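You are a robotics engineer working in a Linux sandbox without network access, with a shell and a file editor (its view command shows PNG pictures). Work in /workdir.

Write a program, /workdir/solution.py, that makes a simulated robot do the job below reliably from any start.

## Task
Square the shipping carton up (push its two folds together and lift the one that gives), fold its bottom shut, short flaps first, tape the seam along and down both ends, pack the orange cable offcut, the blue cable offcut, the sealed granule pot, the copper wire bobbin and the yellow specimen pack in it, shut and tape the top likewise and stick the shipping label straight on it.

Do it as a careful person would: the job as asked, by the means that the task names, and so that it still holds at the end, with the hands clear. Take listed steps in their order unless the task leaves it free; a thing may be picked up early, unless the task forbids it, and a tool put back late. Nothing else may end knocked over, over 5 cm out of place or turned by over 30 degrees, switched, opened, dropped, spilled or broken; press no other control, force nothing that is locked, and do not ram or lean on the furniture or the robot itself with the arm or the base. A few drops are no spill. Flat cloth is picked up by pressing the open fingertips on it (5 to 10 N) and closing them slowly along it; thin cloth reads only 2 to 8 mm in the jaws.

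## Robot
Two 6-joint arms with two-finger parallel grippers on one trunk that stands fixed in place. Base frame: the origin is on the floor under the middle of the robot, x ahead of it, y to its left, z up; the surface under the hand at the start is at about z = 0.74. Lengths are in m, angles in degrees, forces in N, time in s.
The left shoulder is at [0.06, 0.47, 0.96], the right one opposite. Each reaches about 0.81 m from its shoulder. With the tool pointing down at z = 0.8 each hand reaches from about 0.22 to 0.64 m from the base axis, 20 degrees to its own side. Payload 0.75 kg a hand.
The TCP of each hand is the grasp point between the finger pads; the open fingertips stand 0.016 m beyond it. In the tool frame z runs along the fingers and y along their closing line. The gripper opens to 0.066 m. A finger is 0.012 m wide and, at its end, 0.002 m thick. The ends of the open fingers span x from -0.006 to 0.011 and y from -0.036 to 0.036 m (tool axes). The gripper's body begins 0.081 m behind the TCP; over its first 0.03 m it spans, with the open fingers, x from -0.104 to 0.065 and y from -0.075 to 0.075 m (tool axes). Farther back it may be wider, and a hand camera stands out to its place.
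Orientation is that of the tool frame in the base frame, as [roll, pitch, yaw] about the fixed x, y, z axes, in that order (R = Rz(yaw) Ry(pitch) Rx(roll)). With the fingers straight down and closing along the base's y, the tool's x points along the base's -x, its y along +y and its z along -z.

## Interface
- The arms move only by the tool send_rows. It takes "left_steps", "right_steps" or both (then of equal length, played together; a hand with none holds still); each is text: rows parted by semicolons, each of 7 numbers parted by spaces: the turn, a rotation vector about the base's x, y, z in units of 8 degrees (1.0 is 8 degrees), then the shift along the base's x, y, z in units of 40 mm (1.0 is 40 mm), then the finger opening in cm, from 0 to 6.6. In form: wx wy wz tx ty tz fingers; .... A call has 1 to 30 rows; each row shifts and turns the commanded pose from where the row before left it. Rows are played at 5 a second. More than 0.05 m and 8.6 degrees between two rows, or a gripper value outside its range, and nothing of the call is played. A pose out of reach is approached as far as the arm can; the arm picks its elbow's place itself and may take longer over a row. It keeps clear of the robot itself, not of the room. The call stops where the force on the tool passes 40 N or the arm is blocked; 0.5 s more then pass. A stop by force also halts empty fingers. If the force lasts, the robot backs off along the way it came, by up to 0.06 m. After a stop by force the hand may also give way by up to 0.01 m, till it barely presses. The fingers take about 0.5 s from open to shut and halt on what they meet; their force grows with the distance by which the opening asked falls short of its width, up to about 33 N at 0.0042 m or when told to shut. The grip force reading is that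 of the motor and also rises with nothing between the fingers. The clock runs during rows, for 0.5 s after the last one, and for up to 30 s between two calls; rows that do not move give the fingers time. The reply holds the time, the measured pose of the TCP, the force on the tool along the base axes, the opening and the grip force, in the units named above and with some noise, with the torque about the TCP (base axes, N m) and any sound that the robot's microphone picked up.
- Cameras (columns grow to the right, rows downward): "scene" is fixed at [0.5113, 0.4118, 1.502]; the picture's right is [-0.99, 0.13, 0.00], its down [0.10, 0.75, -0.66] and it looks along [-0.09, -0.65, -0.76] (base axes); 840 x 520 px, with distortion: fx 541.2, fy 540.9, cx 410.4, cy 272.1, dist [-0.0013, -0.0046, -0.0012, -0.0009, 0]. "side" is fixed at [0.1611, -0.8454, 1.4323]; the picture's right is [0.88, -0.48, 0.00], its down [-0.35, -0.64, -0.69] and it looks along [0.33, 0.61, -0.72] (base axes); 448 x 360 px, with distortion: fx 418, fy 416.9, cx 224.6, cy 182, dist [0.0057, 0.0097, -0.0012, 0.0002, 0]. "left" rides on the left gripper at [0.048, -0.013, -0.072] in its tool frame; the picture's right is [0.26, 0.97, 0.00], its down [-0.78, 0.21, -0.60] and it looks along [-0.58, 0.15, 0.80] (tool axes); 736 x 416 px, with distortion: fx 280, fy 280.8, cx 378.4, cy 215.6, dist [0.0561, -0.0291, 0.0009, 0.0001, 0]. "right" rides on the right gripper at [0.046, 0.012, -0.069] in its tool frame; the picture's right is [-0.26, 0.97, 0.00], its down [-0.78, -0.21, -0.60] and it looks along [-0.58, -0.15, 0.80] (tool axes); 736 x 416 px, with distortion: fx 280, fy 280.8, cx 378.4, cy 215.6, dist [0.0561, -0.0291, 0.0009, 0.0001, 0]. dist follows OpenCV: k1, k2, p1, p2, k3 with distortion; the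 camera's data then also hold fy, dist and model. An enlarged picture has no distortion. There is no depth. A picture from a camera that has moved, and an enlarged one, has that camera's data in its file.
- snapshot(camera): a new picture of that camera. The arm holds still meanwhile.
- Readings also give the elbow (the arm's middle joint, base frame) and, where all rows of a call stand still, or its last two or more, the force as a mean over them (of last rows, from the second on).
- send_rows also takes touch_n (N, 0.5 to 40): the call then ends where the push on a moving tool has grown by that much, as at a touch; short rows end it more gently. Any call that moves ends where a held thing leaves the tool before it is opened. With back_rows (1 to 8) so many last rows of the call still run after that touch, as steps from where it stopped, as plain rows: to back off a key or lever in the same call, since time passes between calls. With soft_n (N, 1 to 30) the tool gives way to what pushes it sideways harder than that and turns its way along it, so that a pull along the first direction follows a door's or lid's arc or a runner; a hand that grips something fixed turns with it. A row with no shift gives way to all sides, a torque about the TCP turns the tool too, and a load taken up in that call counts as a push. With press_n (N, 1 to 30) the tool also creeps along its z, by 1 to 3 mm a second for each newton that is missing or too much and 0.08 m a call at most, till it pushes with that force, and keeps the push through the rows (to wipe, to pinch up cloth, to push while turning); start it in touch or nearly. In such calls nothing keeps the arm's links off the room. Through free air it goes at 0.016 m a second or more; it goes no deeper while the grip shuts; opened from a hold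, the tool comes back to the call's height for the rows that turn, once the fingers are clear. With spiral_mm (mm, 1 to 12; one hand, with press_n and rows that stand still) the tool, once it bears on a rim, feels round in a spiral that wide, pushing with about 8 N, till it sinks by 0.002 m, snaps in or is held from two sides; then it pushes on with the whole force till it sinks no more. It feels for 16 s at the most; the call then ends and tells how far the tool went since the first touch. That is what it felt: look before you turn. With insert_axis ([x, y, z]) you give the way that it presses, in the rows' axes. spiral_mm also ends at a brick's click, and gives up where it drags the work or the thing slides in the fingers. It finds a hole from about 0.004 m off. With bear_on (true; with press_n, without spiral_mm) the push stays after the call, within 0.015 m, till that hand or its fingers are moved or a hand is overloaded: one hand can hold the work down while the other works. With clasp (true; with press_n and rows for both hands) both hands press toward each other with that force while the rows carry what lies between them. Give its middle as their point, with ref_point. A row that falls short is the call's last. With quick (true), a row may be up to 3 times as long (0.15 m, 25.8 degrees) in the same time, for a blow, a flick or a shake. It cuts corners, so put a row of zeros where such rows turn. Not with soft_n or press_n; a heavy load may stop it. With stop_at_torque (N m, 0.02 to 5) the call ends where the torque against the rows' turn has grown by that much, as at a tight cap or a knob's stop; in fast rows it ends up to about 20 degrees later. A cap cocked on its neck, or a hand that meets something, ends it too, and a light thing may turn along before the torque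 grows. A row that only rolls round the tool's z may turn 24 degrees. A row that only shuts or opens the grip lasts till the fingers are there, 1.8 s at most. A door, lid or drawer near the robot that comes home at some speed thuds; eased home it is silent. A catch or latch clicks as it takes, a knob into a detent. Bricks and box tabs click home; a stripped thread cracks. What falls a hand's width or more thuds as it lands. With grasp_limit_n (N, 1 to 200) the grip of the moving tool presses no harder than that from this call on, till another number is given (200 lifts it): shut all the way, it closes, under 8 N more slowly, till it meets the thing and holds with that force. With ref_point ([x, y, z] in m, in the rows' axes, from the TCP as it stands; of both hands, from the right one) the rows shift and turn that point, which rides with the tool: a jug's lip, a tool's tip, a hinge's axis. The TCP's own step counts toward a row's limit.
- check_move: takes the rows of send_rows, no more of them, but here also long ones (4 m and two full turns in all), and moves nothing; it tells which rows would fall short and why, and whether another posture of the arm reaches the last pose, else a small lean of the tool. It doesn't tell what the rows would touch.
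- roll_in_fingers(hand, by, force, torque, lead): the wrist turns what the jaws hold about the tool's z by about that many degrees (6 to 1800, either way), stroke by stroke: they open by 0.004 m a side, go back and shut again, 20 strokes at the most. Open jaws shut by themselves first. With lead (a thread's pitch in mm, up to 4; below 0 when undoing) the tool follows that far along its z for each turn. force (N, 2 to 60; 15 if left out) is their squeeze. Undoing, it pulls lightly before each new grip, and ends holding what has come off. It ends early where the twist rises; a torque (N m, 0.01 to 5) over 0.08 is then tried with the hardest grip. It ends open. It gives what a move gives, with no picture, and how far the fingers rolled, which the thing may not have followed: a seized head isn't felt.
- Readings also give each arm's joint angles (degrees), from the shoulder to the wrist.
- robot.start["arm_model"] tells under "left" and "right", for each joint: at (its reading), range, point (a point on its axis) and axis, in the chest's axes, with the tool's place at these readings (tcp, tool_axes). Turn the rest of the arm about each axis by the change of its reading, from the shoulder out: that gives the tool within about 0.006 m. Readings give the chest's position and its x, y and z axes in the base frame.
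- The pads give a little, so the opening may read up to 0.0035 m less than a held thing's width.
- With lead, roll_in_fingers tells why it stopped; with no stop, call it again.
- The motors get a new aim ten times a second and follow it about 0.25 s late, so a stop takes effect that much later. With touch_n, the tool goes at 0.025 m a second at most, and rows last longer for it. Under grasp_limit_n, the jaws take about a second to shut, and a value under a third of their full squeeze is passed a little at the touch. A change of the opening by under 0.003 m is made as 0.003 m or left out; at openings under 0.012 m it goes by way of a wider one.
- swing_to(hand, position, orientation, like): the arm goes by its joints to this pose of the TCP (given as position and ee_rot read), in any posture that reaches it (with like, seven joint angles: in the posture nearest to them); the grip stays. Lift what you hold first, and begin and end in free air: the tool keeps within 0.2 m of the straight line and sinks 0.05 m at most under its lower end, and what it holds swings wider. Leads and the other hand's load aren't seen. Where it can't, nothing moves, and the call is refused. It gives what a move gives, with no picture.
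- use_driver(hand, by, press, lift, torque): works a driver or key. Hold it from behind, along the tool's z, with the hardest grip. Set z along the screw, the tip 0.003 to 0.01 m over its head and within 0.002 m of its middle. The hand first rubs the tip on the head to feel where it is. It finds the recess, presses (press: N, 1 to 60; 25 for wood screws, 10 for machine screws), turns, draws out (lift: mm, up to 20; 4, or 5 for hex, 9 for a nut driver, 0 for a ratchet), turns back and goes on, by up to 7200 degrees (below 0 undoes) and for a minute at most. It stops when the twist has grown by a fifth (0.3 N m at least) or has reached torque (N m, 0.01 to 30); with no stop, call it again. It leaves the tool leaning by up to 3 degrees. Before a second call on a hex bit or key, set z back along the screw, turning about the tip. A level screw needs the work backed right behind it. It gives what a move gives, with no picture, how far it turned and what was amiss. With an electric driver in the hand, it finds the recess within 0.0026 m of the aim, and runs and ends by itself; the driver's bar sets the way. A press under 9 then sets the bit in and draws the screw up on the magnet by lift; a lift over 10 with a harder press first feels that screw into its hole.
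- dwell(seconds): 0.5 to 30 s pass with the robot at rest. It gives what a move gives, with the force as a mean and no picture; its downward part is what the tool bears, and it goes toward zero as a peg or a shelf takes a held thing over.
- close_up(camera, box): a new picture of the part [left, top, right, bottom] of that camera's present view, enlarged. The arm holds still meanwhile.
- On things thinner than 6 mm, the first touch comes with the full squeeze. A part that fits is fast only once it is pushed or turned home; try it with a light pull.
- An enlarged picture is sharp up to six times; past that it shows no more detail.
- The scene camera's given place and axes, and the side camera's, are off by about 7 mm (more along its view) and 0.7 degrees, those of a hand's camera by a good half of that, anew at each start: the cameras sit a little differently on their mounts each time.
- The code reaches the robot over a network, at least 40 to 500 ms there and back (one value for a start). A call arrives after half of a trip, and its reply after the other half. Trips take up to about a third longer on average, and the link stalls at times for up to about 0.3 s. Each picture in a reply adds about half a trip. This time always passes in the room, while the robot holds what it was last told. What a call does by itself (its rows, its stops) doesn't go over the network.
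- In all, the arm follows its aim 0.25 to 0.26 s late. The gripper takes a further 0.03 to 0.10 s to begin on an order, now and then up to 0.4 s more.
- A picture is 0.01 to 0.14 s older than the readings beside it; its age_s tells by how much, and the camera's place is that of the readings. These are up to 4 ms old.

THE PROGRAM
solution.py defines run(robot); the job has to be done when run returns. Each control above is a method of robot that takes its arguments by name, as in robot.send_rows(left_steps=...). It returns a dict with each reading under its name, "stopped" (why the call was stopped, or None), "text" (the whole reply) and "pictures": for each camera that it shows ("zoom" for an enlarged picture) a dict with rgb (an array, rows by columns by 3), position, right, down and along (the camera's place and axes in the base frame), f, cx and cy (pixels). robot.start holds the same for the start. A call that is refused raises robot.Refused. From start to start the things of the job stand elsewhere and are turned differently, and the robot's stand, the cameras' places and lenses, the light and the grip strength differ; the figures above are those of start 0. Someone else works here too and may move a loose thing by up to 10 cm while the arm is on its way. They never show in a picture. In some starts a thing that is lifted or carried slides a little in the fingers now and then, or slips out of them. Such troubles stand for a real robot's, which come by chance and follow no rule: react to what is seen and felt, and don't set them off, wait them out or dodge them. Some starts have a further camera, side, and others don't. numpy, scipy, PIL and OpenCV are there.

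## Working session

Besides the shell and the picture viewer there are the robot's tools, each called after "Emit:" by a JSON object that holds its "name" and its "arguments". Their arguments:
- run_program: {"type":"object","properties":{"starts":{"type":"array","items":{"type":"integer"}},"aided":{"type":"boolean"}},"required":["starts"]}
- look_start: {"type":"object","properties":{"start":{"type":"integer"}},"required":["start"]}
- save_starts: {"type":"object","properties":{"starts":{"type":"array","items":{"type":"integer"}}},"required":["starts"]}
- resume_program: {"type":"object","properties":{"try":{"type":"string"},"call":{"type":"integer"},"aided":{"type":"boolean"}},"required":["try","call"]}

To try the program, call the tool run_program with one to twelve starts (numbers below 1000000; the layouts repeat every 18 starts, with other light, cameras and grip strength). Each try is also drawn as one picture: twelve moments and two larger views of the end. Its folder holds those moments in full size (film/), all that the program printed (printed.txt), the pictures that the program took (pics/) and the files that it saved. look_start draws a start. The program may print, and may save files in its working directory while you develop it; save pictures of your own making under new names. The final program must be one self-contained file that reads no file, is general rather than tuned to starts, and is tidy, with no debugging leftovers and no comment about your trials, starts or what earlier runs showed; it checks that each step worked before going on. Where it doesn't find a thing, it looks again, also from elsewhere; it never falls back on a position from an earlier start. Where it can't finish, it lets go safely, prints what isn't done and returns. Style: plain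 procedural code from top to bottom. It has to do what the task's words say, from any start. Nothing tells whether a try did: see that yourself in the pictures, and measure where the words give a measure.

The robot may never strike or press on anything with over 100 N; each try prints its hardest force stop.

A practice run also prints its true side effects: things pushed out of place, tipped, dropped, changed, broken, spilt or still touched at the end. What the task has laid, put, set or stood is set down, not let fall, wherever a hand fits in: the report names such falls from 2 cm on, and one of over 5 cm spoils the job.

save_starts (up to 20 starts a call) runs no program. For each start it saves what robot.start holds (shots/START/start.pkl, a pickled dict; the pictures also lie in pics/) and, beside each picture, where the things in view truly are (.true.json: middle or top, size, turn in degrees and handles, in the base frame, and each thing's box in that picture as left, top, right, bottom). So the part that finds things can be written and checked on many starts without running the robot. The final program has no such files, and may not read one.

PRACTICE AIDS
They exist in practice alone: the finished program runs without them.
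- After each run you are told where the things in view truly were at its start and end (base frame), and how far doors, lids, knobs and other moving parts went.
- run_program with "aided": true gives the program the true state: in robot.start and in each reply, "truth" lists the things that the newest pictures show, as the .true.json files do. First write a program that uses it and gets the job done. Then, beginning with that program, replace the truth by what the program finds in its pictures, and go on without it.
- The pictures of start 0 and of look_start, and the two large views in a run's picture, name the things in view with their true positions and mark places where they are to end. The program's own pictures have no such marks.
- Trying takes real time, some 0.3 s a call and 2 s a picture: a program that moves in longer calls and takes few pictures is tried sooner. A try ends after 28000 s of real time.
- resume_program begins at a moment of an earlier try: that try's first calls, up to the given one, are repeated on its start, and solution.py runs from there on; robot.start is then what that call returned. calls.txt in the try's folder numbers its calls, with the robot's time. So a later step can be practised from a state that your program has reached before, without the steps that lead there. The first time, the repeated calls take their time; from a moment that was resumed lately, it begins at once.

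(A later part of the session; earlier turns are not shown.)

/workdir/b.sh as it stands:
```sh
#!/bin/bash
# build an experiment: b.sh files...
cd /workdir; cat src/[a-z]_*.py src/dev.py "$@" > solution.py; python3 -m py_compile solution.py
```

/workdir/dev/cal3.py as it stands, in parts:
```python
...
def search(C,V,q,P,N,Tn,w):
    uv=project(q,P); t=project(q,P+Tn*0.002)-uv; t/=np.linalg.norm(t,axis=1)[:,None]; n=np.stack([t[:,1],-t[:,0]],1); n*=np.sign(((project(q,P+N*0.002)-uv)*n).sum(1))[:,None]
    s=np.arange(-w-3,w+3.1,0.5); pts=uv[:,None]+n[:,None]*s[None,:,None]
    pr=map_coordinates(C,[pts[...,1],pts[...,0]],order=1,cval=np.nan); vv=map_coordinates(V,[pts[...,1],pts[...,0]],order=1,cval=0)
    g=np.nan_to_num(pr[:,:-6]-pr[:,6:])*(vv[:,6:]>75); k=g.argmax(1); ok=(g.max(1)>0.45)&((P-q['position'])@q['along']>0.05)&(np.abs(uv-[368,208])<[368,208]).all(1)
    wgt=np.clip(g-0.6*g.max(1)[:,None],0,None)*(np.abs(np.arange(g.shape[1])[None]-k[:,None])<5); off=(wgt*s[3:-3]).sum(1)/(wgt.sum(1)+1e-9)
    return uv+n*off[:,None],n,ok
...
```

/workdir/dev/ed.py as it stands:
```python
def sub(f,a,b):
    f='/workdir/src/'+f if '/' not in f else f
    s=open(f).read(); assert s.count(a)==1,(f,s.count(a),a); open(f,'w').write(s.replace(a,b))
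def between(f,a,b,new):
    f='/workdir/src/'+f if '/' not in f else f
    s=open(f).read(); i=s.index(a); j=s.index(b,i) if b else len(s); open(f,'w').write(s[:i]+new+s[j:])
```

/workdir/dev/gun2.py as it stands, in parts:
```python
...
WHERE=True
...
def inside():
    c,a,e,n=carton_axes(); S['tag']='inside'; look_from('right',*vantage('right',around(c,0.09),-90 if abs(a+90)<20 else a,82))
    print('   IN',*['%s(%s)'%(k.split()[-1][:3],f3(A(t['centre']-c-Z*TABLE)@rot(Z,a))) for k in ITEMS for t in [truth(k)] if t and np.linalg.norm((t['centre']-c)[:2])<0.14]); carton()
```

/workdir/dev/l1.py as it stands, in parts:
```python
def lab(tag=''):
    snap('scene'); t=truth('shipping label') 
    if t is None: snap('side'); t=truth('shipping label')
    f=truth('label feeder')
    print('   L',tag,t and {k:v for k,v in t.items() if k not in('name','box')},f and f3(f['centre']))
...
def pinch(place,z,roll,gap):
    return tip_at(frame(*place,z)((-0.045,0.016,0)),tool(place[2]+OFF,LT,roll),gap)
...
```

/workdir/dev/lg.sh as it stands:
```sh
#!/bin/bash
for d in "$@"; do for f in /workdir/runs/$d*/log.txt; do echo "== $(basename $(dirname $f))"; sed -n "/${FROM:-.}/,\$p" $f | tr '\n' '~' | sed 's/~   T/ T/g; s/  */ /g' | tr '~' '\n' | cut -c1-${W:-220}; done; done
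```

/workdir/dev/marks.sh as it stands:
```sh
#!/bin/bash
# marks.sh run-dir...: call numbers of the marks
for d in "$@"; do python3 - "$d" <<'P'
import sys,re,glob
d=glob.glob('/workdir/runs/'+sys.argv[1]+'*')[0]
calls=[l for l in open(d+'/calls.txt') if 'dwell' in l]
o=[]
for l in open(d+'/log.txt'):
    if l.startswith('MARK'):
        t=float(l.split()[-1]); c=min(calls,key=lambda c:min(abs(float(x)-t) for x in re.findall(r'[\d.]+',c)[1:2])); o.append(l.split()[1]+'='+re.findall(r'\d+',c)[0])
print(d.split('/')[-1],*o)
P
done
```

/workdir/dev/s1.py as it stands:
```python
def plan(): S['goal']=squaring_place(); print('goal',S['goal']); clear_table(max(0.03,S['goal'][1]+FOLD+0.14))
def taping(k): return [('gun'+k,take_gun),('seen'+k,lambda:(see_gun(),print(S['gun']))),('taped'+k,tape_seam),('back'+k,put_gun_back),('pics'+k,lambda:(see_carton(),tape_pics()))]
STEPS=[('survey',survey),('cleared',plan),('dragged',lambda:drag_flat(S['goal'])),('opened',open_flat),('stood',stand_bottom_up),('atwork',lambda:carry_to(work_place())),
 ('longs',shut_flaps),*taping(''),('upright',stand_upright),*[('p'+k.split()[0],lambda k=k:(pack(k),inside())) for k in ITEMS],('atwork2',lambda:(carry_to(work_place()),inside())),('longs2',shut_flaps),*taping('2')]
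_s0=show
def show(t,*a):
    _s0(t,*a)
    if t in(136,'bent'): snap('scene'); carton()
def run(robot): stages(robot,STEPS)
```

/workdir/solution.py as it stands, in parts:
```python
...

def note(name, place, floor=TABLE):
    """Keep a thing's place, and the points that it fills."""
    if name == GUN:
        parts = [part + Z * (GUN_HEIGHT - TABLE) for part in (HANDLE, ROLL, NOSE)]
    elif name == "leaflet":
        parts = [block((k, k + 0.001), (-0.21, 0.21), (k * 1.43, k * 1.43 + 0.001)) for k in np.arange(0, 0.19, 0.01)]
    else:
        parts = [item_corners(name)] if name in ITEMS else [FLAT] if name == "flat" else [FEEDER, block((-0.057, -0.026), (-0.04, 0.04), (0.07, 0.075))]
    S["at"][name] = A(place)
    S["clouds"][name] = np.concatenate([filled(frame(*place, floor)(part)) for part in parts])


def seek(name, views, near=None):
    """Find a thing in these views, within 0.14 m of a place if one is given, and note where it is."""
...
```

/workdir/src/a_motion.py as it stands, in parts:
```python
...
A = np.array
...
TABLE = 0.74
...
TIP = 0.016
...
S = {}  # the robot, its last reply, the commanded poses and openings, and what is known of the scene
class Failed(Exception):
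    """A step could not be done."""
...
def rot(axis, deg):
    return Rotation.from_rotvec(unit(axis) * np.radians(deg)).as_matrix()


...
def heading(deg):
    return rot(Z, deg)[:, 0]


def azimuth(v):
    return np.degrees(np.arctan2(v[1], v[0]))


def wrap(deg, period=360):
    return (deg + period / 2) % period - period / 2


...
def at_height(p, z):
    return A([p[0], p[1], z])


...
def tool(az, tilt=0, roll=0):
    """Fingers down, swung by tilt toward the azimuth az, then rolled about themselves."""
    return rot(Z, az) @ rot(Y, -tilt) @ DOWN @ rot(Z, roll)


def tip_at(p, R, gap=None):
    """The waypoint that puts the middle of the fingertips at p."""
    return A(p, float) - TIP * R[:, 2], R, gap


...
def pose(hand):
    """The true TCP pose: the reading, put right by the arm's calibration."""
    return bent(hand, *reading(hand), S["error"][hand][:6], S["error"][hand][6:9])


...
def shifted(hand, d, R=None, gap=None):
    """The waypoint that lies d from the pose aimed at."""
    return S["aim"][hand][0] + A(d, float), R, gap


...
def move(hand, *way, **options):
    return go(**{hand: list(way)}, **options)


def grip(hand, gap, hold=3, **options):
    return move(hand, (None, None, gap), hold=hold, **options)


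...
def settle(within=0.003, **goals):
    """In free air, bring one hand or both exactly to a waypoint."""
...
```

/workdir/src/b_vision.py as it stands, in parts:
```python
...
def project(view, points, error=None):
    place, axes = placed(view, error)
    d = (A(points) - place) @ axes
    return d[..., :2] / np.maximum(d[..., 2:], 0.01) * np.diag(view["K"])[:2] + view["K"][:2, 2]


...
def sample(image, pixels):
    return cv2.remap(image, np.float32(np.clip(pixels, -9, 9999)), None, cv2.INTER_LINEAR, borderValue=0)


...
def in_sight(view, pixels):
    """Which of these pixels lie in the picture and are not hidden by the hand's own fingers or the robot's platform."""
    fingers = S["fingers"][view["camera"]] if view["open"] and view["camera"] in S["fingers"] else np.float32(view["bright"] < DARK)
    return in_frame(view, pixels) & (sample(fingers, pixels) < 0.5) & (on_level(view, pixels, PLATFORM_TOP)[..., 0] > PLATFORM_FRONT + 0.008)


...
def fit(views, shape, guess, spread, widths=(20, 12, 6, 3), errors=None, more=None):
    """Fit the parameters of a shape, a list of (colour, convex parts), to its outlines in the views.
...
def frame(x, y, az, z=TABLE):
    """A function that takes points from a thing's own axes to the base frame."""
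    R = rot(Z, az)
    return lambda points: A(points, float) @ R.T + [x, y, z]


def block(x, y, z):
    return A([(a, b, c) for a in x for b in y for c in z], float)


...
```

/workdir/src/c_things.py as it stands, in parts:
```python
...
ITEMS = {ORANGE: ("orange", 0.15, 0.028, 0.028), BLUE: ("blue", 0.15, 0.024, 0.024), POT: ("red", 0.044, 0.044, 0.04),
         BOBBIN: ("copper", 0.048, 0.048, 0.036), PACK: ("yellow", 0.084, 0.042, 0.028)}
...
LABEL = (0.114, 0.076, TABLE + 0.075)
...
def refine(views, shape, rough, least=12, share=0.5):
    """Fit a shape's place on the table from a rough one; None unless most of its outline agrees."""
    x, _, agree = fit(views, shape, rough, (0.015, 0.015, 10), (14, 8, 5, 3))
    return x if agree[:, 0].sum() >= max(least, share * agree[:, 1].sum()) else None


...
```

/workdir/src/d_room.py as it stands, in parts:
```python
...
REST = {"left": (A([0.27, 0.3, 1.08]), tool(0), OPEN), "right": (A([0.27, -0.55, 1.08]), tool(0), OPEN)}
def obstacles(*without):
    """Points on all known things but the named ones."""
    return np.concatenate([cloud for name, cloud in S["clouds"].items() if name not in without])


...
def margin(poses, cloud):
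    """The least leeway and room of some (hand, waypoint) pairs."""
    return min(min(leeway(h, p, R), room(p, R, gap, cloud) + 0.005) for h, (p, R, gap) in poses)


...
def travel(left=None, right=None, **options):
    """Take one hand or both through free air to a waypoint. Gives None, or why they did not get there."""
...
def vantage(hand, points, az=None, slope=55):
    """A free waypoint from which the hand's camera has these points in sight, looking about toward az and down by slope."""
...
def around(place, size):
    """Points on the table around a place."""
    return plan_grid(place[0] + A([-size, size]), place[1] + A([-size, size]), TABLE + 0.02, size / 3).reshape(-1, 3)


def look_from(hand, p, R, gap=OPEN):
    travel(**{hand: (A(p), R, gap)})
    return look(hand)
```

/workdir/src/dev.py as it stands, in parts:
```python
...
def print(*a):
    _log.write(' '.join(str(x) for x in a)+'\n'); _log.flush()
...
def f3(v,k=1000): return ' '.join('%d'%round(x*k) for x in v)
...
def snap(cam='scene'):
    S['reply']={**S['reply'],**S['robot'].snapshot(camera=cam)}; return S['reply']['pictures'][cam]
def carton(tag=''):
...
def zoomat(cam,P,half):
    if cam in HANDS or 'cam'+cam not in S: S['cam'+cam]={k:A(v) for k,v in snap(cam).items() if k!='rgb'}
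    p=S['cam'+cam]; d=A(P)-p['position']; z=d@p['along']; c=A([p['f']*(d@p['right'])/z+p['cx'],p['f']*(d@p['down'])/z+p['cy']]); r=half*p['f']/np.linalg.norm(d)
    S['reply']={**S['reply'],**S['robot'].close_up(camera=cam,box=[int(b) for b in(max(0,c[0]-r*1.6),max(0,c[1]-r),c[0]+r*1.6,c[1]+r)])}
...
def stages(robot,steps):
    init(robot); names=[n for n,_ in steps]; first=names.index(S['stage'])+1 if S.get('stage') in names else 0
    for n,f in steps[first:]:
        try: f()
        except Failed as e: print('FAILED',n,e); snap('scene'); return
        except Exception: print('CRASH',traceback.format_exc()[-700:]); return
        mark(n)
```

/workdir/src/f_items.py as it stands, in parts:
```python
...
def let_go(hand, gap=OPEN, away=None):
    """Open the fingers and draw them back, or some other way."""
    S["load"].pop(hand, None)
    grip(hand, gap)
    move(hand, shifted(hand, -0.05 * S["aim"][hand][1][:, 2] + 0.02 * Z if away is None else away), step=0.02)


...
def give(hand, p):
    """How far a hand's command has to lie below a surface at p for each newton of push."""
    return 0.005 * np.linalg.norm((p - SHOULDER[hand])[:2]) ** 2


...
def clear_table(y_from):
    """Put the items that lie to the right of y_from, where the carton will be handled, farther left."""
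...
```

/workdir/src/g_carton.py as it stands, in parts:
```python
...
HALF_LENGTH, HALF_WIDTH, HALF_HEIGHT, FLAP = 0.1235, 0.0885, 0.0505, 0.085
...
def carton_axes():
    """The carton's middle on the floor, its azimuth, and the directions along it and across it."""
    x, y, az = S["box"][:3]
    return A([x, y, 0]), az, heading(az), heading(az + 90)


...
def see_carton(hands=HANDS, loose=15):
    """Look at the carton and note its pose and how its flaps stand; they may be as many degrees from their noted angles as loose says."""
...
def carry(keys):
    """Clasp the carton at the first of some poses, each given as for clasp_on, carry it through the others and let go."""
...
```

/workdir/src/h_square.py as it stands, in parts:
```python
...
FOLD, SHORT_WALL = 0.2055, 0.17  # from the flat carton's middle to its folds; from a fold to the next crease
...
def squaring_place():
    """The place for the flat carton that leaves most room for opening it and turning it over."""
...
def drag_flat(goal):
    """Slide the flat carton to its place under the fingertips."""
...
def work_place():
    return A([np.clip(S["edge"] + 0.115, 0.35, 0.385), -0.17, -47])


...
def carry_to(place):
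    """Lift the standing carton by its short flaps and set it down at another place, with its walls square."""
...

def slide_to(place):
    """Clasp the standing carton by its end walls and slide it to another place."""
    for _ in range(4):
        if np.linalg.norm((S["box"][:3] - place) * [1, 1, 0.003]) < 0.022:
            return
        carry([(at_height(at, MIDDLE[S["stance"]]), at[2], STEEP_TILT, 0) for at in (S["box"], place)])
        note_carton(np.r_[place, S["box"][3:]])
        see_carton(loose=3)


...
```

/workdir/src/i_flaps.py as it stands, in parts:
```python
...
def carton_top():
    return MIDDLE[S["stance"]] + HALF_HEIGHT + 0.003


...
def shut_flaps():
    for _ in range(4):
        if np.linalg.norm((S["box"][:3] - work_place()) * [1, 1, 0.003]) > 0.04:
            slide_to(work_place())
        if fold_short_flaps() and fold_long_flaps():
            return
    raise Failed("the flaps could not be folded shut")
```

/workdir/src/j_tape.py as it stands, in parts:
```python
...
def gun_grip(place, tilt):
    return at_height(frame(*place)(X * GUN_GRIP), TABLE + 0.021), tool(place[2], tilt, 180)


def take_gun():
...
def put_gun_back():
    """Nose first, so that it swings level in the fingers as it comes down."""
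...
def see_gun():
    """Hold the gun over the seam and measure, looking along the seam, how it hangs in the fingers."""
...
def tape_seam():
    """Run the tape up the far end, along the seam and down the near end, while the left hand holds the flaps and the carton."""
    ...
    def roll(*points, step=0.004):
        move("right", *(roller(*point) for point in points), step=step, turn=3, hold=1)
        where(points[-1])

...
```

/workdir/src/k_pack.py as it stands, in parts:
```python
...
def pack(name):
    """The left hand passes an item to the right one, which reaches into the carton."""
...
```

Emit:
{"name": "resume_program", "arguments": {"try": "073_start25", "call": 623, "aided": true}}

```text
start 25: the program ran to its end; ended at 1409 s after 25 calls; force stops 0; side effects: ship label is still touched; picture: runs/074_start25/film.png
truly, at the start (base frame, m): shipping carton middle [0.439, -0.29, 0.742], turned -89.0 degrees; orange cable offcut middle [0.369, 0.113, 0.754], turned -89.0 degrees; shipping carton inside top [0.395, -0.291, 0.828], turned -89.0 degrees; blue cable offcut middle [0.449, -0.012, 0.752], turned -10.0 degrees; sealed granule pot middle [0.495, 0.064, 0.76], turned 109.0 degrees; copper wire bobbin middle [0.409, -0.092, 0.758], turned 73.0 degrees; yellow specimen pack middle [0.644, 0.076, 0.754], turned 4.0 degrees; shipping label middle [0.599, -0.072, 0.815], turned -92.0 degrees; spindle tube middle [0.55, 0.7, 0.788], turned -90.0 degrees; drum stave middle [0.511, 0.783, 0.792], turned 180.0 degrees; shipping carton left bottom flap middle [0.349, -0.256, 0.749], turned to 0.0 degrees (shut 90.0, open 0.0); drum stave middle [0.553, 0.783, 0.792], turned 180.0 degrees; shipping carton front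 bottom flap middle [0.345, -0.291, 0.742], turned to 0.0 degrees (shut 90.0, open 0.0); shipping carton left wall middle [0.439, -0.255, 0.749], turned to 2.0 degrees (shut 90.0, open 0.0); drum stave middle [0.595, 0.783, 0.792], turned 180.0 degrees; shipping carton left top flap middle [0.529, -0.254, 0.749], turned to 0.0 degrees (shut 90.0, open 0.0)
truly, at the end (base frame, m): shipping carton middle [0.453, -0.108, 0.792], turned -49.0 degrees; shipping label middle [0.548, -0.066, 0.867], turned -93.0 degrees; shipping carton front top flap middle [0.421, -0.136, 0.843], turned to 90.3 degrees (shut 90.0, open 0.0); label feeder middle [0.625, -0.074, 0.777], turned -92.0 degrees; shipping carton left top flap middle [0.338, -0.106, 0.839], turned to 90.3 degrees (shut 90.0, open 0.0); shipping carton right top flap middle [0.44, -0.226, 0.838], turned to 91.4 degrees (shut 90.0, open 0.0); shipping carton left wall middle [0.309, -0.075, 0.792], turned to 88.6 degrees (shut 90.0, open 0.0); shipping carton back top flap middle [0.357, -0.196, 0.843], turned to 90.1 degrees (shut 90.0, open 0.0); shipping carton right wall middle [0.469, -0.258, 0.792], turned to 88.6 degrees (shut 90.0, open 0.0); shipping carton back wall middle [0.325, -0.225, 0.792], turned to 91.4 degrees (shut 90.0, open 0.0)
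truly, parts that move: shipping carton left bottom flap turns from 90 (shut) to 0 (open) degrees: 0 at the start, 0 to 89.9 on the way, 89.7 at the end; shipping carton front bottom flap turns from 90 (shut) to 0 (open) degrees: 0 at the start, 0 to 90.2 on the way, 90 at the end; shipping carton left wall turns from 90 (shut) to 0 (open) degrees: 2 at the start, 2 to 88.7 on the way, 88.6 at the end; shipping carton left top flap turns from 90 (shut) to 0 (open) degrees: 0 at the start, -30.3 to 137.3 on the way, 90.3 at the end; shipping carton back top flap turns from 90 (shut) to 0 (open) degrees: 0.7 at the start, -0.4 to 90.3 on the way, 90.1 at the end; shipping carton front top flap turns from 90 (shut) to 0 (open) degrees: -0.4 at the start, -0.4 to 90.3 on the way, 90.3 at the end; shipping carton right top flap turns from 90 (shut) to 0 (open) degrees: 0 at the start, -35 to 150.1 on the way, 91.4 at the end; shipping carton back wall turns from 90 (shut) to 0 (open) degrees: 91.4 at the start, 91.3 to 91.5 on the way, 91.4 at the end
```

```bash
cd /workdir; W=250 dev/lg.sh 074; python3 - <<'E'
import cv2,glob,numpy as np
f=sorted(glob.glob('/workdir/runs/074_start25/pics/*_zoom.png'))[-5:]
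ims=[cv2.resize(cv2.imread(x),(480,300)) for x in f]; ims+=[ims[0]*0]*(6-len(ims))
cv2.imwrite('/tmp/a.png',np.vstack([np.hstack(ims[:3]),np.hstack(ims[3:])]))
E
```

```text
== 074_start25
resumed 073_start25 0.0006 pics2
[ 0.5939 -0.0752 -3.3602] True [ 0.5958 -0.0749 -3.8136]
 ik l D=0.526 -42 62 71 -152 38 -110 
0.012698781526947811 0.0137157412995704
 ik l D=0.536 -42 59 67 -100 62 -144 
 ik l D=0.526 -42 62 71 -152 38 70 
0.012698781526947811 0.0137157412995704
 ik l D=0.536 -42 59 67 -100 62 36 
 at l(551 -55 811) e(-1 1 -4) F(-9 7 5)
 L {'centre': [0.599, -0.072, 0.815], 'size': [0.076, 0.114, 0.0], 'yaw': -92.0, 'tilt': 0, 'foot_top_z': [0.814, 0.816]} 625 -74 777
 shut l(552 -56 814) e(0 0 -1) F(-9 10 7)
 L {'centre': [0.599, -0.073, 0.817], 'size': [0.076, 0.114, 0.0], 'yaw': -92.0, 'tilt': 0, 'foot_top_z': [0.815, 0.82]} 625 -74 777
 up l(549 -55 818) e(0 1 -9) F(8 -6 -8)
 L {'centre': [0.597, -0.071, 0.82], 'size': [0.076, 0.114, 0.0], 'yaw': -92.0, 'tilt': 3, 'foot_top_z': [0.815, 0.824]} 625 -74 777
 up l(542 -55 833) e(1 0 -8) F(8 -7 -7)
 L {'centre': [0.589, -0.071, 0.827], 'size': [0.076, 0.114, 0.0], 'yaw': -92.0, 'tilt': 13, 'foot_top_z': [0.815, 0.839]} 625 -74 777
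 up l(522 -54 854) e(1 0 -8) F(8 -8 -7)
 L {'centre': [0.568, -0.067, 0.838], 'size': [0.076, 0.114, 0.0], 'yaw': -93.0, 'tilt': 24, 'foot_top_z': [0.815, 0.86]} 625 -74 777
 up l(504 -53 886) e(2 0 -6) F(7 -6 -5)
 L {'centre': [0.548, -0.066, 0.867], 'size': [0.076, 0.114, 0.0], 'yaw': -93.0, 'tilt': 27, 'foot_top_z': [0.842, 0.893]} 625 -74 777
MARK lab t= 1409.2
```

View /tmp/a.png

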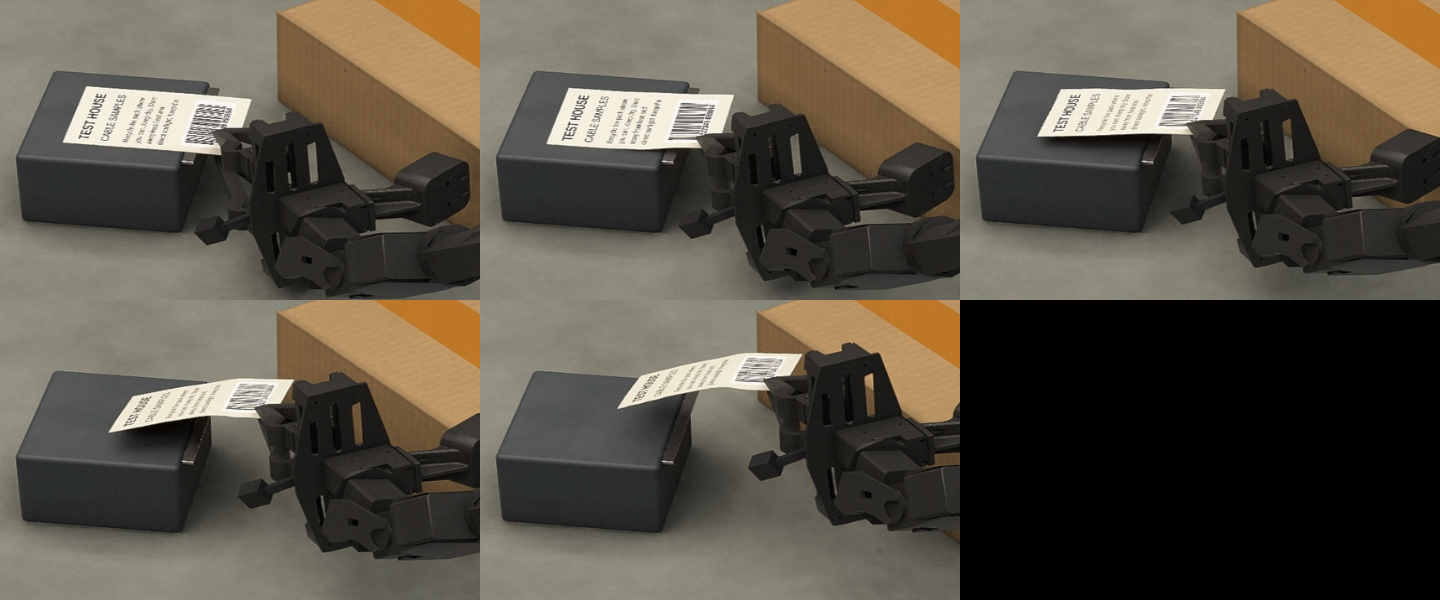

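```bash
cd /workdir && dev/marks.sh 074; cat >> dev/l1.py <<'E'
def stick():
    centre,az,e,n=carton_axes(); goal=np.r_[(centre+0.042*n)[:2],az]; top=carton_top()-0.004; roll=S['roll']; mid=at_height(goal,top)
    def at(s,z,gap=0): return pinch(np.r_[goal[:2]+s*e[:2],az],top+z,roll,gap)
    def rub(s,press,gap=0.05):
        p=mid+e*s; return tip_at(p-Z*press*give('right',p),tool(az+180,20),gap)
    S['load']['left']=(block((-0.057,0.057),(-0.038,0.038),(-0.05,0))@rot(Z,az).T+mid-at(0,0)[0])@at(0,0)[1]
    travel(left=at(0.018,0.075)); settle(left=at(0.018,0.075)[:2]); lab('over')
    look_from('right',*vantage('right',around(mid,0.07)+Z*0.13,az+180,55))
    for s,z in((0.016,0.05),(0.008,0.033),(0,0.015)):
        move('left',at(s,z),step=0.004,hold=1); show('low','left'); lab(); zoomat('side',mid,0.12)
    travel(right=rub(0.04,-40)); move('right',rub(0.04,8),step=0.005,hold=2); move('right',rub(0.005,8),step=0.005,hold=2); show('rub'); lab(); zoomat('side',mid,0.12)
    move('left',at(0,0.02,0.012),hold=3); lab('open'); S['load'].pop('left')
    move('left',shifted('left',-0.05*S['aim']['left'][1][:,2]),step=0.005); lab('out'); zoomat('side',mid,0.12)
    move('left',shifted('left',-0.05*S['aim']['left'][1][:,2]+0.08*Z),step=0.02)
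    move('right',rub(-0.048,8),step=0.005,hold=2); move('right',rub(-0.048,-40),rub(0,-60),step=0.01); travel(**REST); lab('end'); zoomat('side',mid,0.12)
STEPS=[('pics2',None),('lab',take_label),('stuck',stick)]
E
./b.sh dev/gun2.py dev/s1.py dev/l1.py
```

```text
074_start25 lab=648
```

Emit:
{"name": "resume_program", "arguments": {"try": "073_start25", "call": 623, "aided": true}}

```text
start 25: the program ran to its end; ended at 1457 s after 57 calls; force stops 0; side effects: none; picture: runs/075_start25/film.png
truly, at the start (base frame, m): shipping carton middle [0.439, -0.29, 0.742], turned -89.0 degrees; orange cable offcut middle [0.369, 0.113, 0.754], turned -89.0 degrees; shipping carton inside top [0.395, -0.291, 0.828], turned -89.0 degrees; blue cable offcut middle [0.449, -0.012, 0.752], turned -10.0 degrees; sealed granule pot middle [0.495, 0.064, 0.76], turned 109.0 degrees; copper wire bobbin middle [0.409, -0.092, 0.758], turned 73.0 degrees; yellow specimen pack middle [0.644, 0.076, 0.754], turned 4.0 degrees; shipping label middle [0.599, -0.072, 0.815], turned -92.0 degrees; spindle tube middle [0.55, 0.7, 0.788], turned -90.0 degrees; drum stave middle [0.511, 0.783, 0.792], turned 180.0 degrees; shipping carton left bottom flap middle [0.349, -0.256, 0.749], turned to 0.0 degrees (shut 90.0, open 0.0); drum stave middle [0.553, 0.783, 0.792], turned 180.0 degrees; shipping carton front bottom flap middle [0.345, -0.291, 0.742], turned to 0.0 degrees (shut 90.0, open 0.0); shipping carton left wall middle [0.439, -0.255, 0.749], turned to 2.0 degrees (shut 90.0, open 0.0); drum stave middle [0.595, 0.783, 0.792], turned 180.0 degrees; shipping carton left top flap middle [0.529, -0.254, 0.749], turned to 0.0 degrees (shut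 90.0, open 0.0)
truly, at the end (base frame, m): shipping carton middle [0.438, -0.088, 0.792], turned -48.0 degrees; orange cable offcut middle [0.394, -0.101, 0.76], turned -46.0 degrees; shipping label middle [0.403, -0.114, 0.845], turned -136.0 degrees
truly, parts that move: shipping carton left bottom flap turns from 90 (shut) to 0 (open) degrees: 0 at the start, 0 to 0 on the way, 0 at the end; shipping carton front bottom flap turns from 90 (shut) to 0 (open) degrees: 0 at the start, 0 to 0 on the way, 0 at the end; shipping carton left wall turns from 90 (shut) to 0 (open) degrees: 2 at the start, 2 to 88.6 on the way, 88.6 at the end; shipping carton left top flap turns from 90 (shut) to 0 (open) degrees: 0 at the start, 0 to 90.3 on the way, 90 at the end; shipping carton right top flap turns from 90 (shut) to 0 (open) degrees: 91.4 at the start, 91.4 to 91.4 on the way, 91.4 at the end; shipping carton right wall turns from 90 (shut) to 0 (open) degrees: 88.6 at the start, 88.6 to 88.6 on the way, 88.6 at the end; shipping carton back top flap turns from 90 (shut) to 0 (open) degrees: 90.1 at the start, 90 to 90.1 on the way, 90 at the end; shipping carton front top flap turns from 90 (shut) to 0 (open) degrees: 90.3 at the start, 90.3 to 90.3 on the way, 90.3 at the end
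```

```bash
cd /workdir; FROM="MARK lab" W=250 dev/lg.sh 075; python3 - <<'E'
import cv2,glob,numpy as np
f=sorted(glob.glob('/workdir/runs/075_start25/pics/*_zoom.png'))[-6:]
ims=[cv2.resize(cv2.imread(x),(480,300)) for x in f]; ims+=[ims[0]*0]*(6-len(ims))
cv2.imwrite('/tmp/a.png',np.vstack([np.hstack(ims[:3]),np.hstack(ims[3:])]))
E
```

```text
== 075_start25
MARK lab t= 1409.0
 L over {'centre': [0.433, -0.147, 0.902], 'size': [0.076, 0.114, 0.0], 'yaw': -138.0, 'tilt': 26, 'foot_top_z': [0.877, 0.927]} 625 -74 777
 low l(411 -105 896) e(0 3 1) F(-3 2 4)
 L {'centre': [0.431, -0.143, 0.876], 'size': [0.076, 0.114, 0.0], 'yaw': -138.0, 'tilt': 27, 'foot_top_z': [0.851, 0.902]} 625 -74 777
 low l(405 -98 880) e(-1 3 2) F(0 -1 2)
 L {'centre': [0.425, -0.139, 0.865], 'size': [0.076, 0.114, 0.0], 'yaw': -138.0, 'tilt': 22, 'foot_top_z': [0.844, 0.886]} 625 -74 777
 low l(399 -92 862) e(-1 3 2) F(1 -1 3)
 L {'centre': [0.419, -0.136, 0.856], 'size': [0.076, 0.114, 0.0], 'yaw': -138.0, 'tilt': 13, 'foot_top_z': [0.844, 0.867]} 625 -74 777
 rub l(400 -91 860) e(-1 4 0) F(-2 2 2) r(427 -145 846) e(5 -2 10) F(11 4 4)
 L {'centre': [0.418, -0.134, 0.855], 'size': [0.076, 0.114, 0.0], 'yaw': -137.0, 'tilt': 22, 'foot_top_z': [0.844, 0.865]} 625 -74 777
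 L open {'centre': [0.419, -0.134, 0.853], 'size': [0.076, 0.114, 0.0], 'yaw': -137.0, 'tilt': 26, 'foot_top_z': [0.844, 0.862]} 625 -74 777
 L out {'centre': [0.417, -0.132, 0.846], 'size': [0.076, 0.114, 0.0], 'yaw': -137.0, 'tilt': 2, 'foot_top_z': [0.844, 0.847]} 625 -74 777
 L end {'centre': [0.403, -0.114, 0.845], 'size': [0.076, 0.114, 0.0], 'yaw': -136.0, 'tilt': 0, 'foot_top_z': [0.844, 0.845]} None
MARK stuck t= 1456.4
```

View /tmp/a.png

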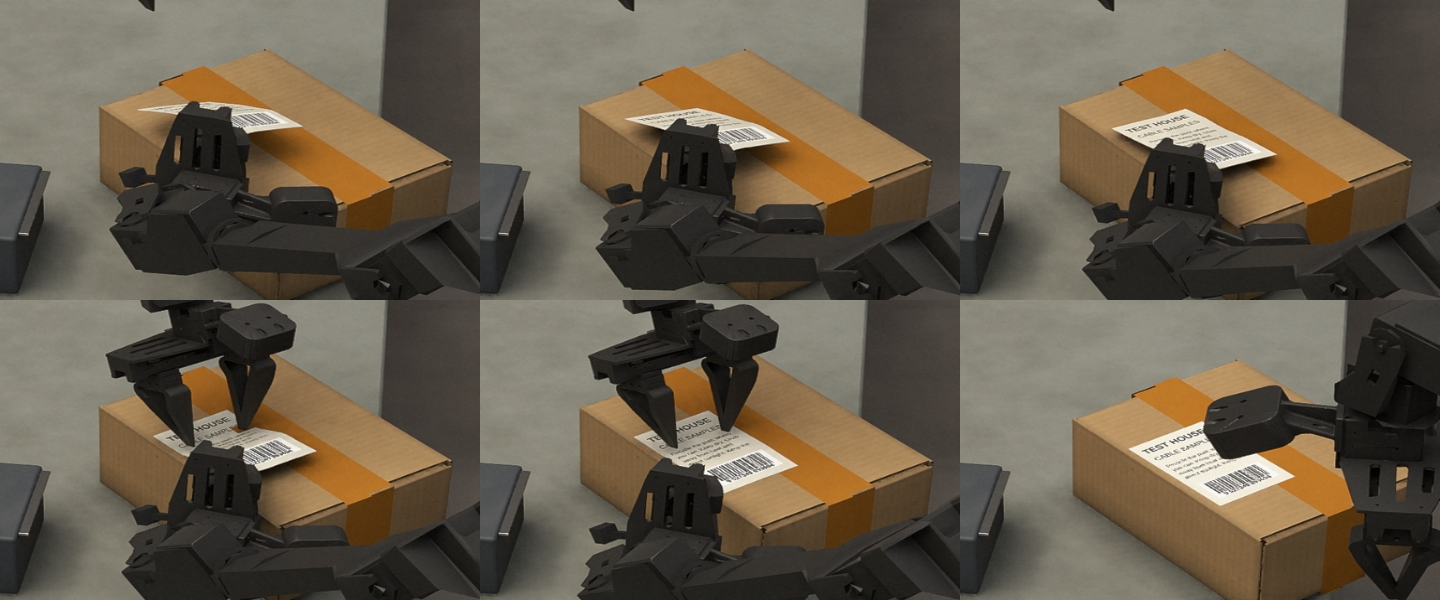

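```bash
cd /workdir && cat > src/l_label.py <<'E'


# ---------------------------------------------------------------- the label

PINCH, LABEL_TILT = A([-0.045, 0.016, 0]), 82  # where on its free end it is pinched, from the side
BESIDE_SEAM = 0.041


def pinching(place, z, way, gap):
    """The waypoint at which the left hand pinches a label at this place and height; way is the hand's turn against it, and its roll."""
    return tip_at(frame(*place, z)(PINCH), tool(place[2] + way[0], LABEL_TILT, way[1]), gap)


def label_place():
    centre, az, _, n = carton_axes()
    return np.r_[(centre + BESIDE_SEAM * n)[:2], az]


def held_label(x, way):
    """The three parts of the pinched label in the tool frame, from how far it has slid and turned there, and how far it droops."""
    p, R, _ = pinching(np.zeros(3), 0, way, 0)
    level = R.T @ tool(way[0], 90, way[1])
    corner, parts = frame(*x[:3], 0)(-X * LABEL[0] / 2 - PINCH), []
    for droop in (0, x[3], x[3] + x[4]):
        piece = block((0, LABEL[0] / 3), (-LABEL[1] / 2, LABEL[1] / 2), (0,)) @ (rot(Z, x[2]) @ rot(Y, droop)).T + corner
        corner = piece[2:].mean(0)
        parts.append(piece @ R @ level + TIP * Z)
    return parts


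def take_label():
    """Pinch the label's free end, peel it off the feeder and hold it over the carton. Gives the way it is held and how it lies in the fingers."""
    for _ in range(4):
        travel(right=REST["right"])
        if not seek("label", [look_from("left", *vantage("left", S["clouds"]["label"], None, 60))]):
            search("label")
        place, goal, cloud = S["at"]["label"], label_place(), obstacles("label")
        way = max(product((-55, -45, -63, -35), (90, -90)), key=lambda way: min(0.012, margin(
            [("left", pinching(at, z, way, 0.024)) for at, z in ((place, LABEL[2]), (goal, carton_top() + 0.03))], cloud)))
        p, R, gap = pinching(place, LABEL[2] + 0.002, way, 0.024)
        if travel(left=(p - 0.04 * R[:, 2], R, gap)):
            continue
        settle(left=(p - 0.04 * R[:, 2], R))
        move("left", (p,), step=0.008, hold=1)
        grip("left", 0, hold=4)
        move("left", *((p + Z * up - heading(place[2]) * back,) for up, back in ((0.012, 0.003), (0.027, 0.011), (0.047, 0.03), (0.1, 0.05))), step=0.006)
        hanging = A([0, 0, 0, 30, 15])
        S["load"]["left"] = np.concatenate(held_label(hanging, way))
        travel(left=pinching(goal, carton_top() + 0.075, way, 0))
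        p, R = pose("left")
        for turn, slope in ((0, 70), (-40, 60), (30, 55)):
            view = look_from("right", *vantage("right", p + S["load"]["left"] @ R.T, goal[2] + 150 + turn, slope))
            x, _, agree = fit([view], lambda x: [("white", [p + part @ R.T for part in held_label(x, way)])], hanging, (0.006, 0.006, 8, 10, 10), (24, 16, 10, 6, 4, 3)); print('  held',way,f3(x[:2]),x[2:],agree)
            if agree[0, 0] > max(20, 0.45 * agree[0, 1]):
                return way, x
        del S["load"]["left"]
        if not seek("label", [look_from("right", *vantage("right", S["clouds"]["label"], None, 60))]):
            return way, hanging
    raise Failed("the label could not be peeled off the feeder")


def stick_label():
    """Lay the label beside the seam, far end first, and press it down all over."""
    way, held = take_label()
    goal, top, e = label_place(), carton_top() - 0.004, heading(S["box"][2])
    hand_at = np.r_[(frame(*goal)(PINCH) - rot(Z, goal[2] - held[2]) @ (PINCH + np.r_[held[:2], 0]))[:2], goal[2] - held[2]]

    def lowered(along, up, gap=0):
        return pinching(hand_at + along * e, top + up, way, gap)

    def pressing(along, press, gap=0.052):
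        p = at_height(goal, top) + along * e
        return tip_at(p + Z * (-press * give("right", p) if press else 0.014), tool(goal[2] + 180, 20), gap)

    def dab(*alongs, gap=0.052):
        move("right", *(pressing(along, press, gap) for along in alongs for press in (0, 9, 9, 9, 0)), step=0.007)

    settle(left=lowered(0.018, 0.075)[:2])
    move("left", lowered(0.016, 0.05), lowered(0.008, 0.033), lowered(0, 0.015), step=0.004, hold=1)
    p, R, gap = pressing(0.044, 0)
    travel(right=(p + Z * 0.04, R, gap))
    dab(0.044, 0.028)
    move("right", pressing(0.006, 0), pressing(0.006, 9), step=0.007, hold=2)
    move("left", lowered(0, 0.02, 0.012), hold=3)
    move("left", shifted("left", -0.05 * S["aim"]["left"][1][:, 2]), step=0.005)
    let_go("left")
    dab(0.006, -0.012, -0.03, -0.046)
    dab(-0.046, -0.02, 0.01, 0.04, gap=0.02)
    move("right", shifted("right", Z * 0.08))


def check_label():
    see_carton(loose=1)
    goal, top = label_place(), carton_top() - 0.004
    sheet = block(*A(LABEL[:2])[:, None] * [-0.5, 0.5], (0,))
    for hand, az in (("right", 80), ("left", -75), ("right", 40)):
        view = look_from(hand, *vantage(hand, frame(*goal, top)(sheet), az, 65))
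        place = refine([view], lambda x: [("white", [frame(*x, top)(sheet)])], goal); print('  label',place,goal)
        if place is not None and abs(place[2] - goal[2]) < 6:
            return
    raise Failed("the label does not lie straight on the carton")
E
cat >> src/j_tape.py <<'E'


def is_taped():
    """Look from both ends whether tape, which is of a stronger colour than the card beside it, lies along the seam and down the walls."""
    centre, az, e, n = carton_axes()
    top, shares = at_height(centre, carton_top() - 0.004), []
    for hand, out in (("left", -e), ("right", e)):
        lines = np.linspace(top, top + out * 0.112, 12), top + out * HALF_LENGTH - np.outer(np.linspace(0.014, 0.034, 5), Z)
        view = look_from(hand, *vantage(hand, np.concatenate(lines), azimuth(-out), 35))
        for line in lines:
            pixels = project(view, line + np.multiply.outer((0, 0.05, -0.05), n)[:, None])
            middle, *beside = sample(np.float32(view["strength"]), pixels)
            shares.append(np.mean((middle > np.median(beside) + 0.15) | ~in_sight(view, pixels)[0])); print('   tape',f3(middle,100),'|',f3([np.median(beside)],100),'unseen',(~in_sight(view, pixels)[0]).sum())
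    return min(shares) > 0.9


def tape_up():
    for _ in range(3):
        slide_to(work_place(), 0.04)
        take_gun()
        see_gun()
        tape_seam()
        put_gun_back()
        see_carton(loose=20)
        if is_taped():
            return
    raise Failed("the tape does not lie all along the seam and down both ends")
E
python3 - <<'E'
exec(open('dev/ed.py').read())
sub('h_square.py','def slide_to(place):','def slide_to(place, within=0.022):')
sub('h_square.py','''[1, 1, 0.003]) < 0.022:
            return
        carry(''','''[1, 1, 0.003]) < within:
            return
        carry(''')
sub('i_flaps.py','''        if np.linalg.norm((S["box"][:3] - work_place()) * [1, 1, 0.003]) > 0.04:
            slide_to(work_place())
''','''        slide_to(work_place(), 0.04)
''')
sub('e_survey.py','def note(name, place, floor=TABLE):','def note(name, place):')
sub('e_survey.py','frame(*place, floor)','frame(*place)')
E
cat > dev/s1.py <<'E'
def plan(): S['goal']=squaring_place(); print('goal',S['goal']); clear_table(max(0.03,S['goal'][1]+FOLD+0.14))
def lab():
    t=S_TRUTH.get('shipping label'); c=S_TRUTH.get('shipping carton'); print('   L',t['centre'],'off',wrap(t['yaw']-c['yaw'],90),'tilt',t['tilt'],t['foot_top_z'])
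STEPS=[('survey',survey),('cleared',plan),('dragged',lambda:drag_flat(S['goal'])),('opened',open_flat),('stood',stand_bottom_up),('atwork',lambda:carry_to(work_place())),
 ('longs',shut_flaps),('pics',tape_up),('upright',stand_upright),*[('p'+k.split()[0],lambda k=k:pack(k)) for k in ITEMS],('atwork2',lambda:(carry_to(work_place()),inside())),('longs2',shut_flaps),('pics2',tape_up),
 ('label',stick_label),('end',lambda:(check_label(),lab(),travel(**REST)))]
_s0=show; WHERE=False
def show(t,*a):
    if t in(136,'bent'): snap('scene'); carton(t)
    elif t in('down',) or isinstance(t,int) and t not in(147,98,74,80,90): _s0(t,*a)
def where(c): print('  |%d'%(c[0]*1e3))
def run(robot): stages(robot,STEPS)
E
./b.sh dev/gun2.py dev/s1.py; python3 - <<'E'
exec(open('/workdir/dev/vt.py').read())
way=(-55,90); p,R,_=pinching(A([0.4,-0.1,-47.]),0.9,way,0)
for part in held_label(A([0,0,0,30,15]),way): print(((p+part@R.T-[0.4,-0.1,0.9])@rot(Z,-47)*1000).round().tolist())
E
```

```text
[[-57.0, -38.0, -5.0], [-57.0, 38.0, 3.0], [-19.0, -38.0, -8.0], [-19.0, 38.0, 0.0]]
[[-19.0, -38.0, -8.0], [-19.0, 38.0, 0.0], [12.0, -35.0, -30.0], [12.0, 40.0, -21.0]]
[[12.0, -35.0, -30.0], [12.0, 40.0, -21.0], [37.0, -32.0, -58.0], [37.0, 43.0, -50.0]]
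```

```bash
cd /workdir; ls; wc -l src/*.py dev/*.py; cat b.sh; cat dev/s1.py
```

```text
__pycache__
b.sh
dev
lib.py
mk.py
pics
runs
shots
solution.py
src
start0
   255 src/a_motion.py
   181 src/b_vision.py
   217 src/c_things.py
   106 src/d_room.py
   102 src/dev.py
    77 src/e_survey.py
   197 src/f_items.py
   106 src/g_carton.py
   194 src/h_square.py
    68 src/i_flaps.py
   154 src/j_tape.py
    63 src/k_pack.py
   101 src/l_label.py
   217 dev/a_motion_v1.py
    46 dev/cal1.py
    29 dev/cal2.py
    28 dev/cal3.py
   130 dev/core0.py
    19 dev/d1.py
    34 dev/design.py
    25 dev/e1.py
    23 dev/e10.py
    25 dev/e11.py
    15 dev/e12.py
    13 dev/e13.py
    21 dev/e14.py
    23 dev/e15.py
    18 dev/e16.py
    14 dev/e17.py
    21 dev/e18.py
    17 dev/e19.py
    16 dev/e2.py
    13 dev/e20.py
    16 dev/e21.py
    12 dev/e22.py
    21 dev/e23.py
    17 dev/e24.py
    26 dev/e25.py
    10 dev/e26.py
    10 dev/e27.py
    16 dev/e28.py
    11 dev/e29.py
    20 dev/e3.py
     8 dev/e30.py
    10 dev/e31.py
    12 dev/e32.py
    21 dev/e33.py
    24 dev/e34.py
    18 dev/e4.py
    19 dev/e5.py
    18 dev/e6.py
    20 dev/e7.py
    16 dev/e8.py
    10 dev/e9.py
     6 dev/ed.py
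    27 dev/f1.py
     9 dev/fl0.py
    26 dev/gun0.py
    23 dev/gun1.py
    27 dev/gun2.py
    31 dev/kin.py
    38 dev/l1.py
    21 dev/layouts.py
     4 dev/pp.py
    12 dev/s1.py
    12 dev/t_bob.py
    17 dev/t_box.py
    16 dev/t_find.py
    14 dev/t_gun.py
    14 dev/t_lay.py
    15 dev/t_plan.py
    10 dev/t_tag.py
    11 dev/tr.py
    36 dev/vt.py
    14 dev/w0.py
    16 dev/x1.py
    10 dev/x_hand.py
  3312 total
#!/bin/bash
# build an experiment: b.sh files...
cd /workdir; cat src/[a-z]_*.py src/dev.py "$@" > solution.py; python3 -m py_compile solution.py
def plan(): S['goal']=squaring_place(); print('goal',S['goal']); clear_table(max(0.03,S['goal'][1]+FOLD+0.14))
def lab():
    t=S_TRUTH.get('shipping label'); c=S_TRUTH.get('shipping carton'); print('   L',t['centre'],'off',wrap(t['yaw']-c['yaw'],90),'tilt',t['tilt'],t['foot_top_z'])
STEPS=[('survey',survey),('cleared',plan),('dragged',lambda:drag_flat(S['goal'])),('opened',open_flat),('stood',stand_bottom_up),('atwork',lambda:carry_to(work_place())),
 ('longs',shut_flaps),('pics',tape_up),('upright',stand_upright),*[('p'+k.split()[0],lambda k=k:pack(k)) for k in ITEMS],('atwork2',lambda:(carry_to(work_place()),inside())),('longs2',shut_flaps),('pics2',tape_up),
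 ('label',stick_label),('end',lambda:(check_label(),lab(),travel(**REST)))]
_s0=show; WHERE=False
def show(t,*a):
    if t in(136,'bent'): snap('scene'); carton(t)
    elif t in('down',) or isinstance(t,int) and t not in(147,98,74,80,90): _s0(t,*a)
def where(c): print('  |%d'%(c[0]*1e3))
def run(robot): stages(robot,STEPS)
```

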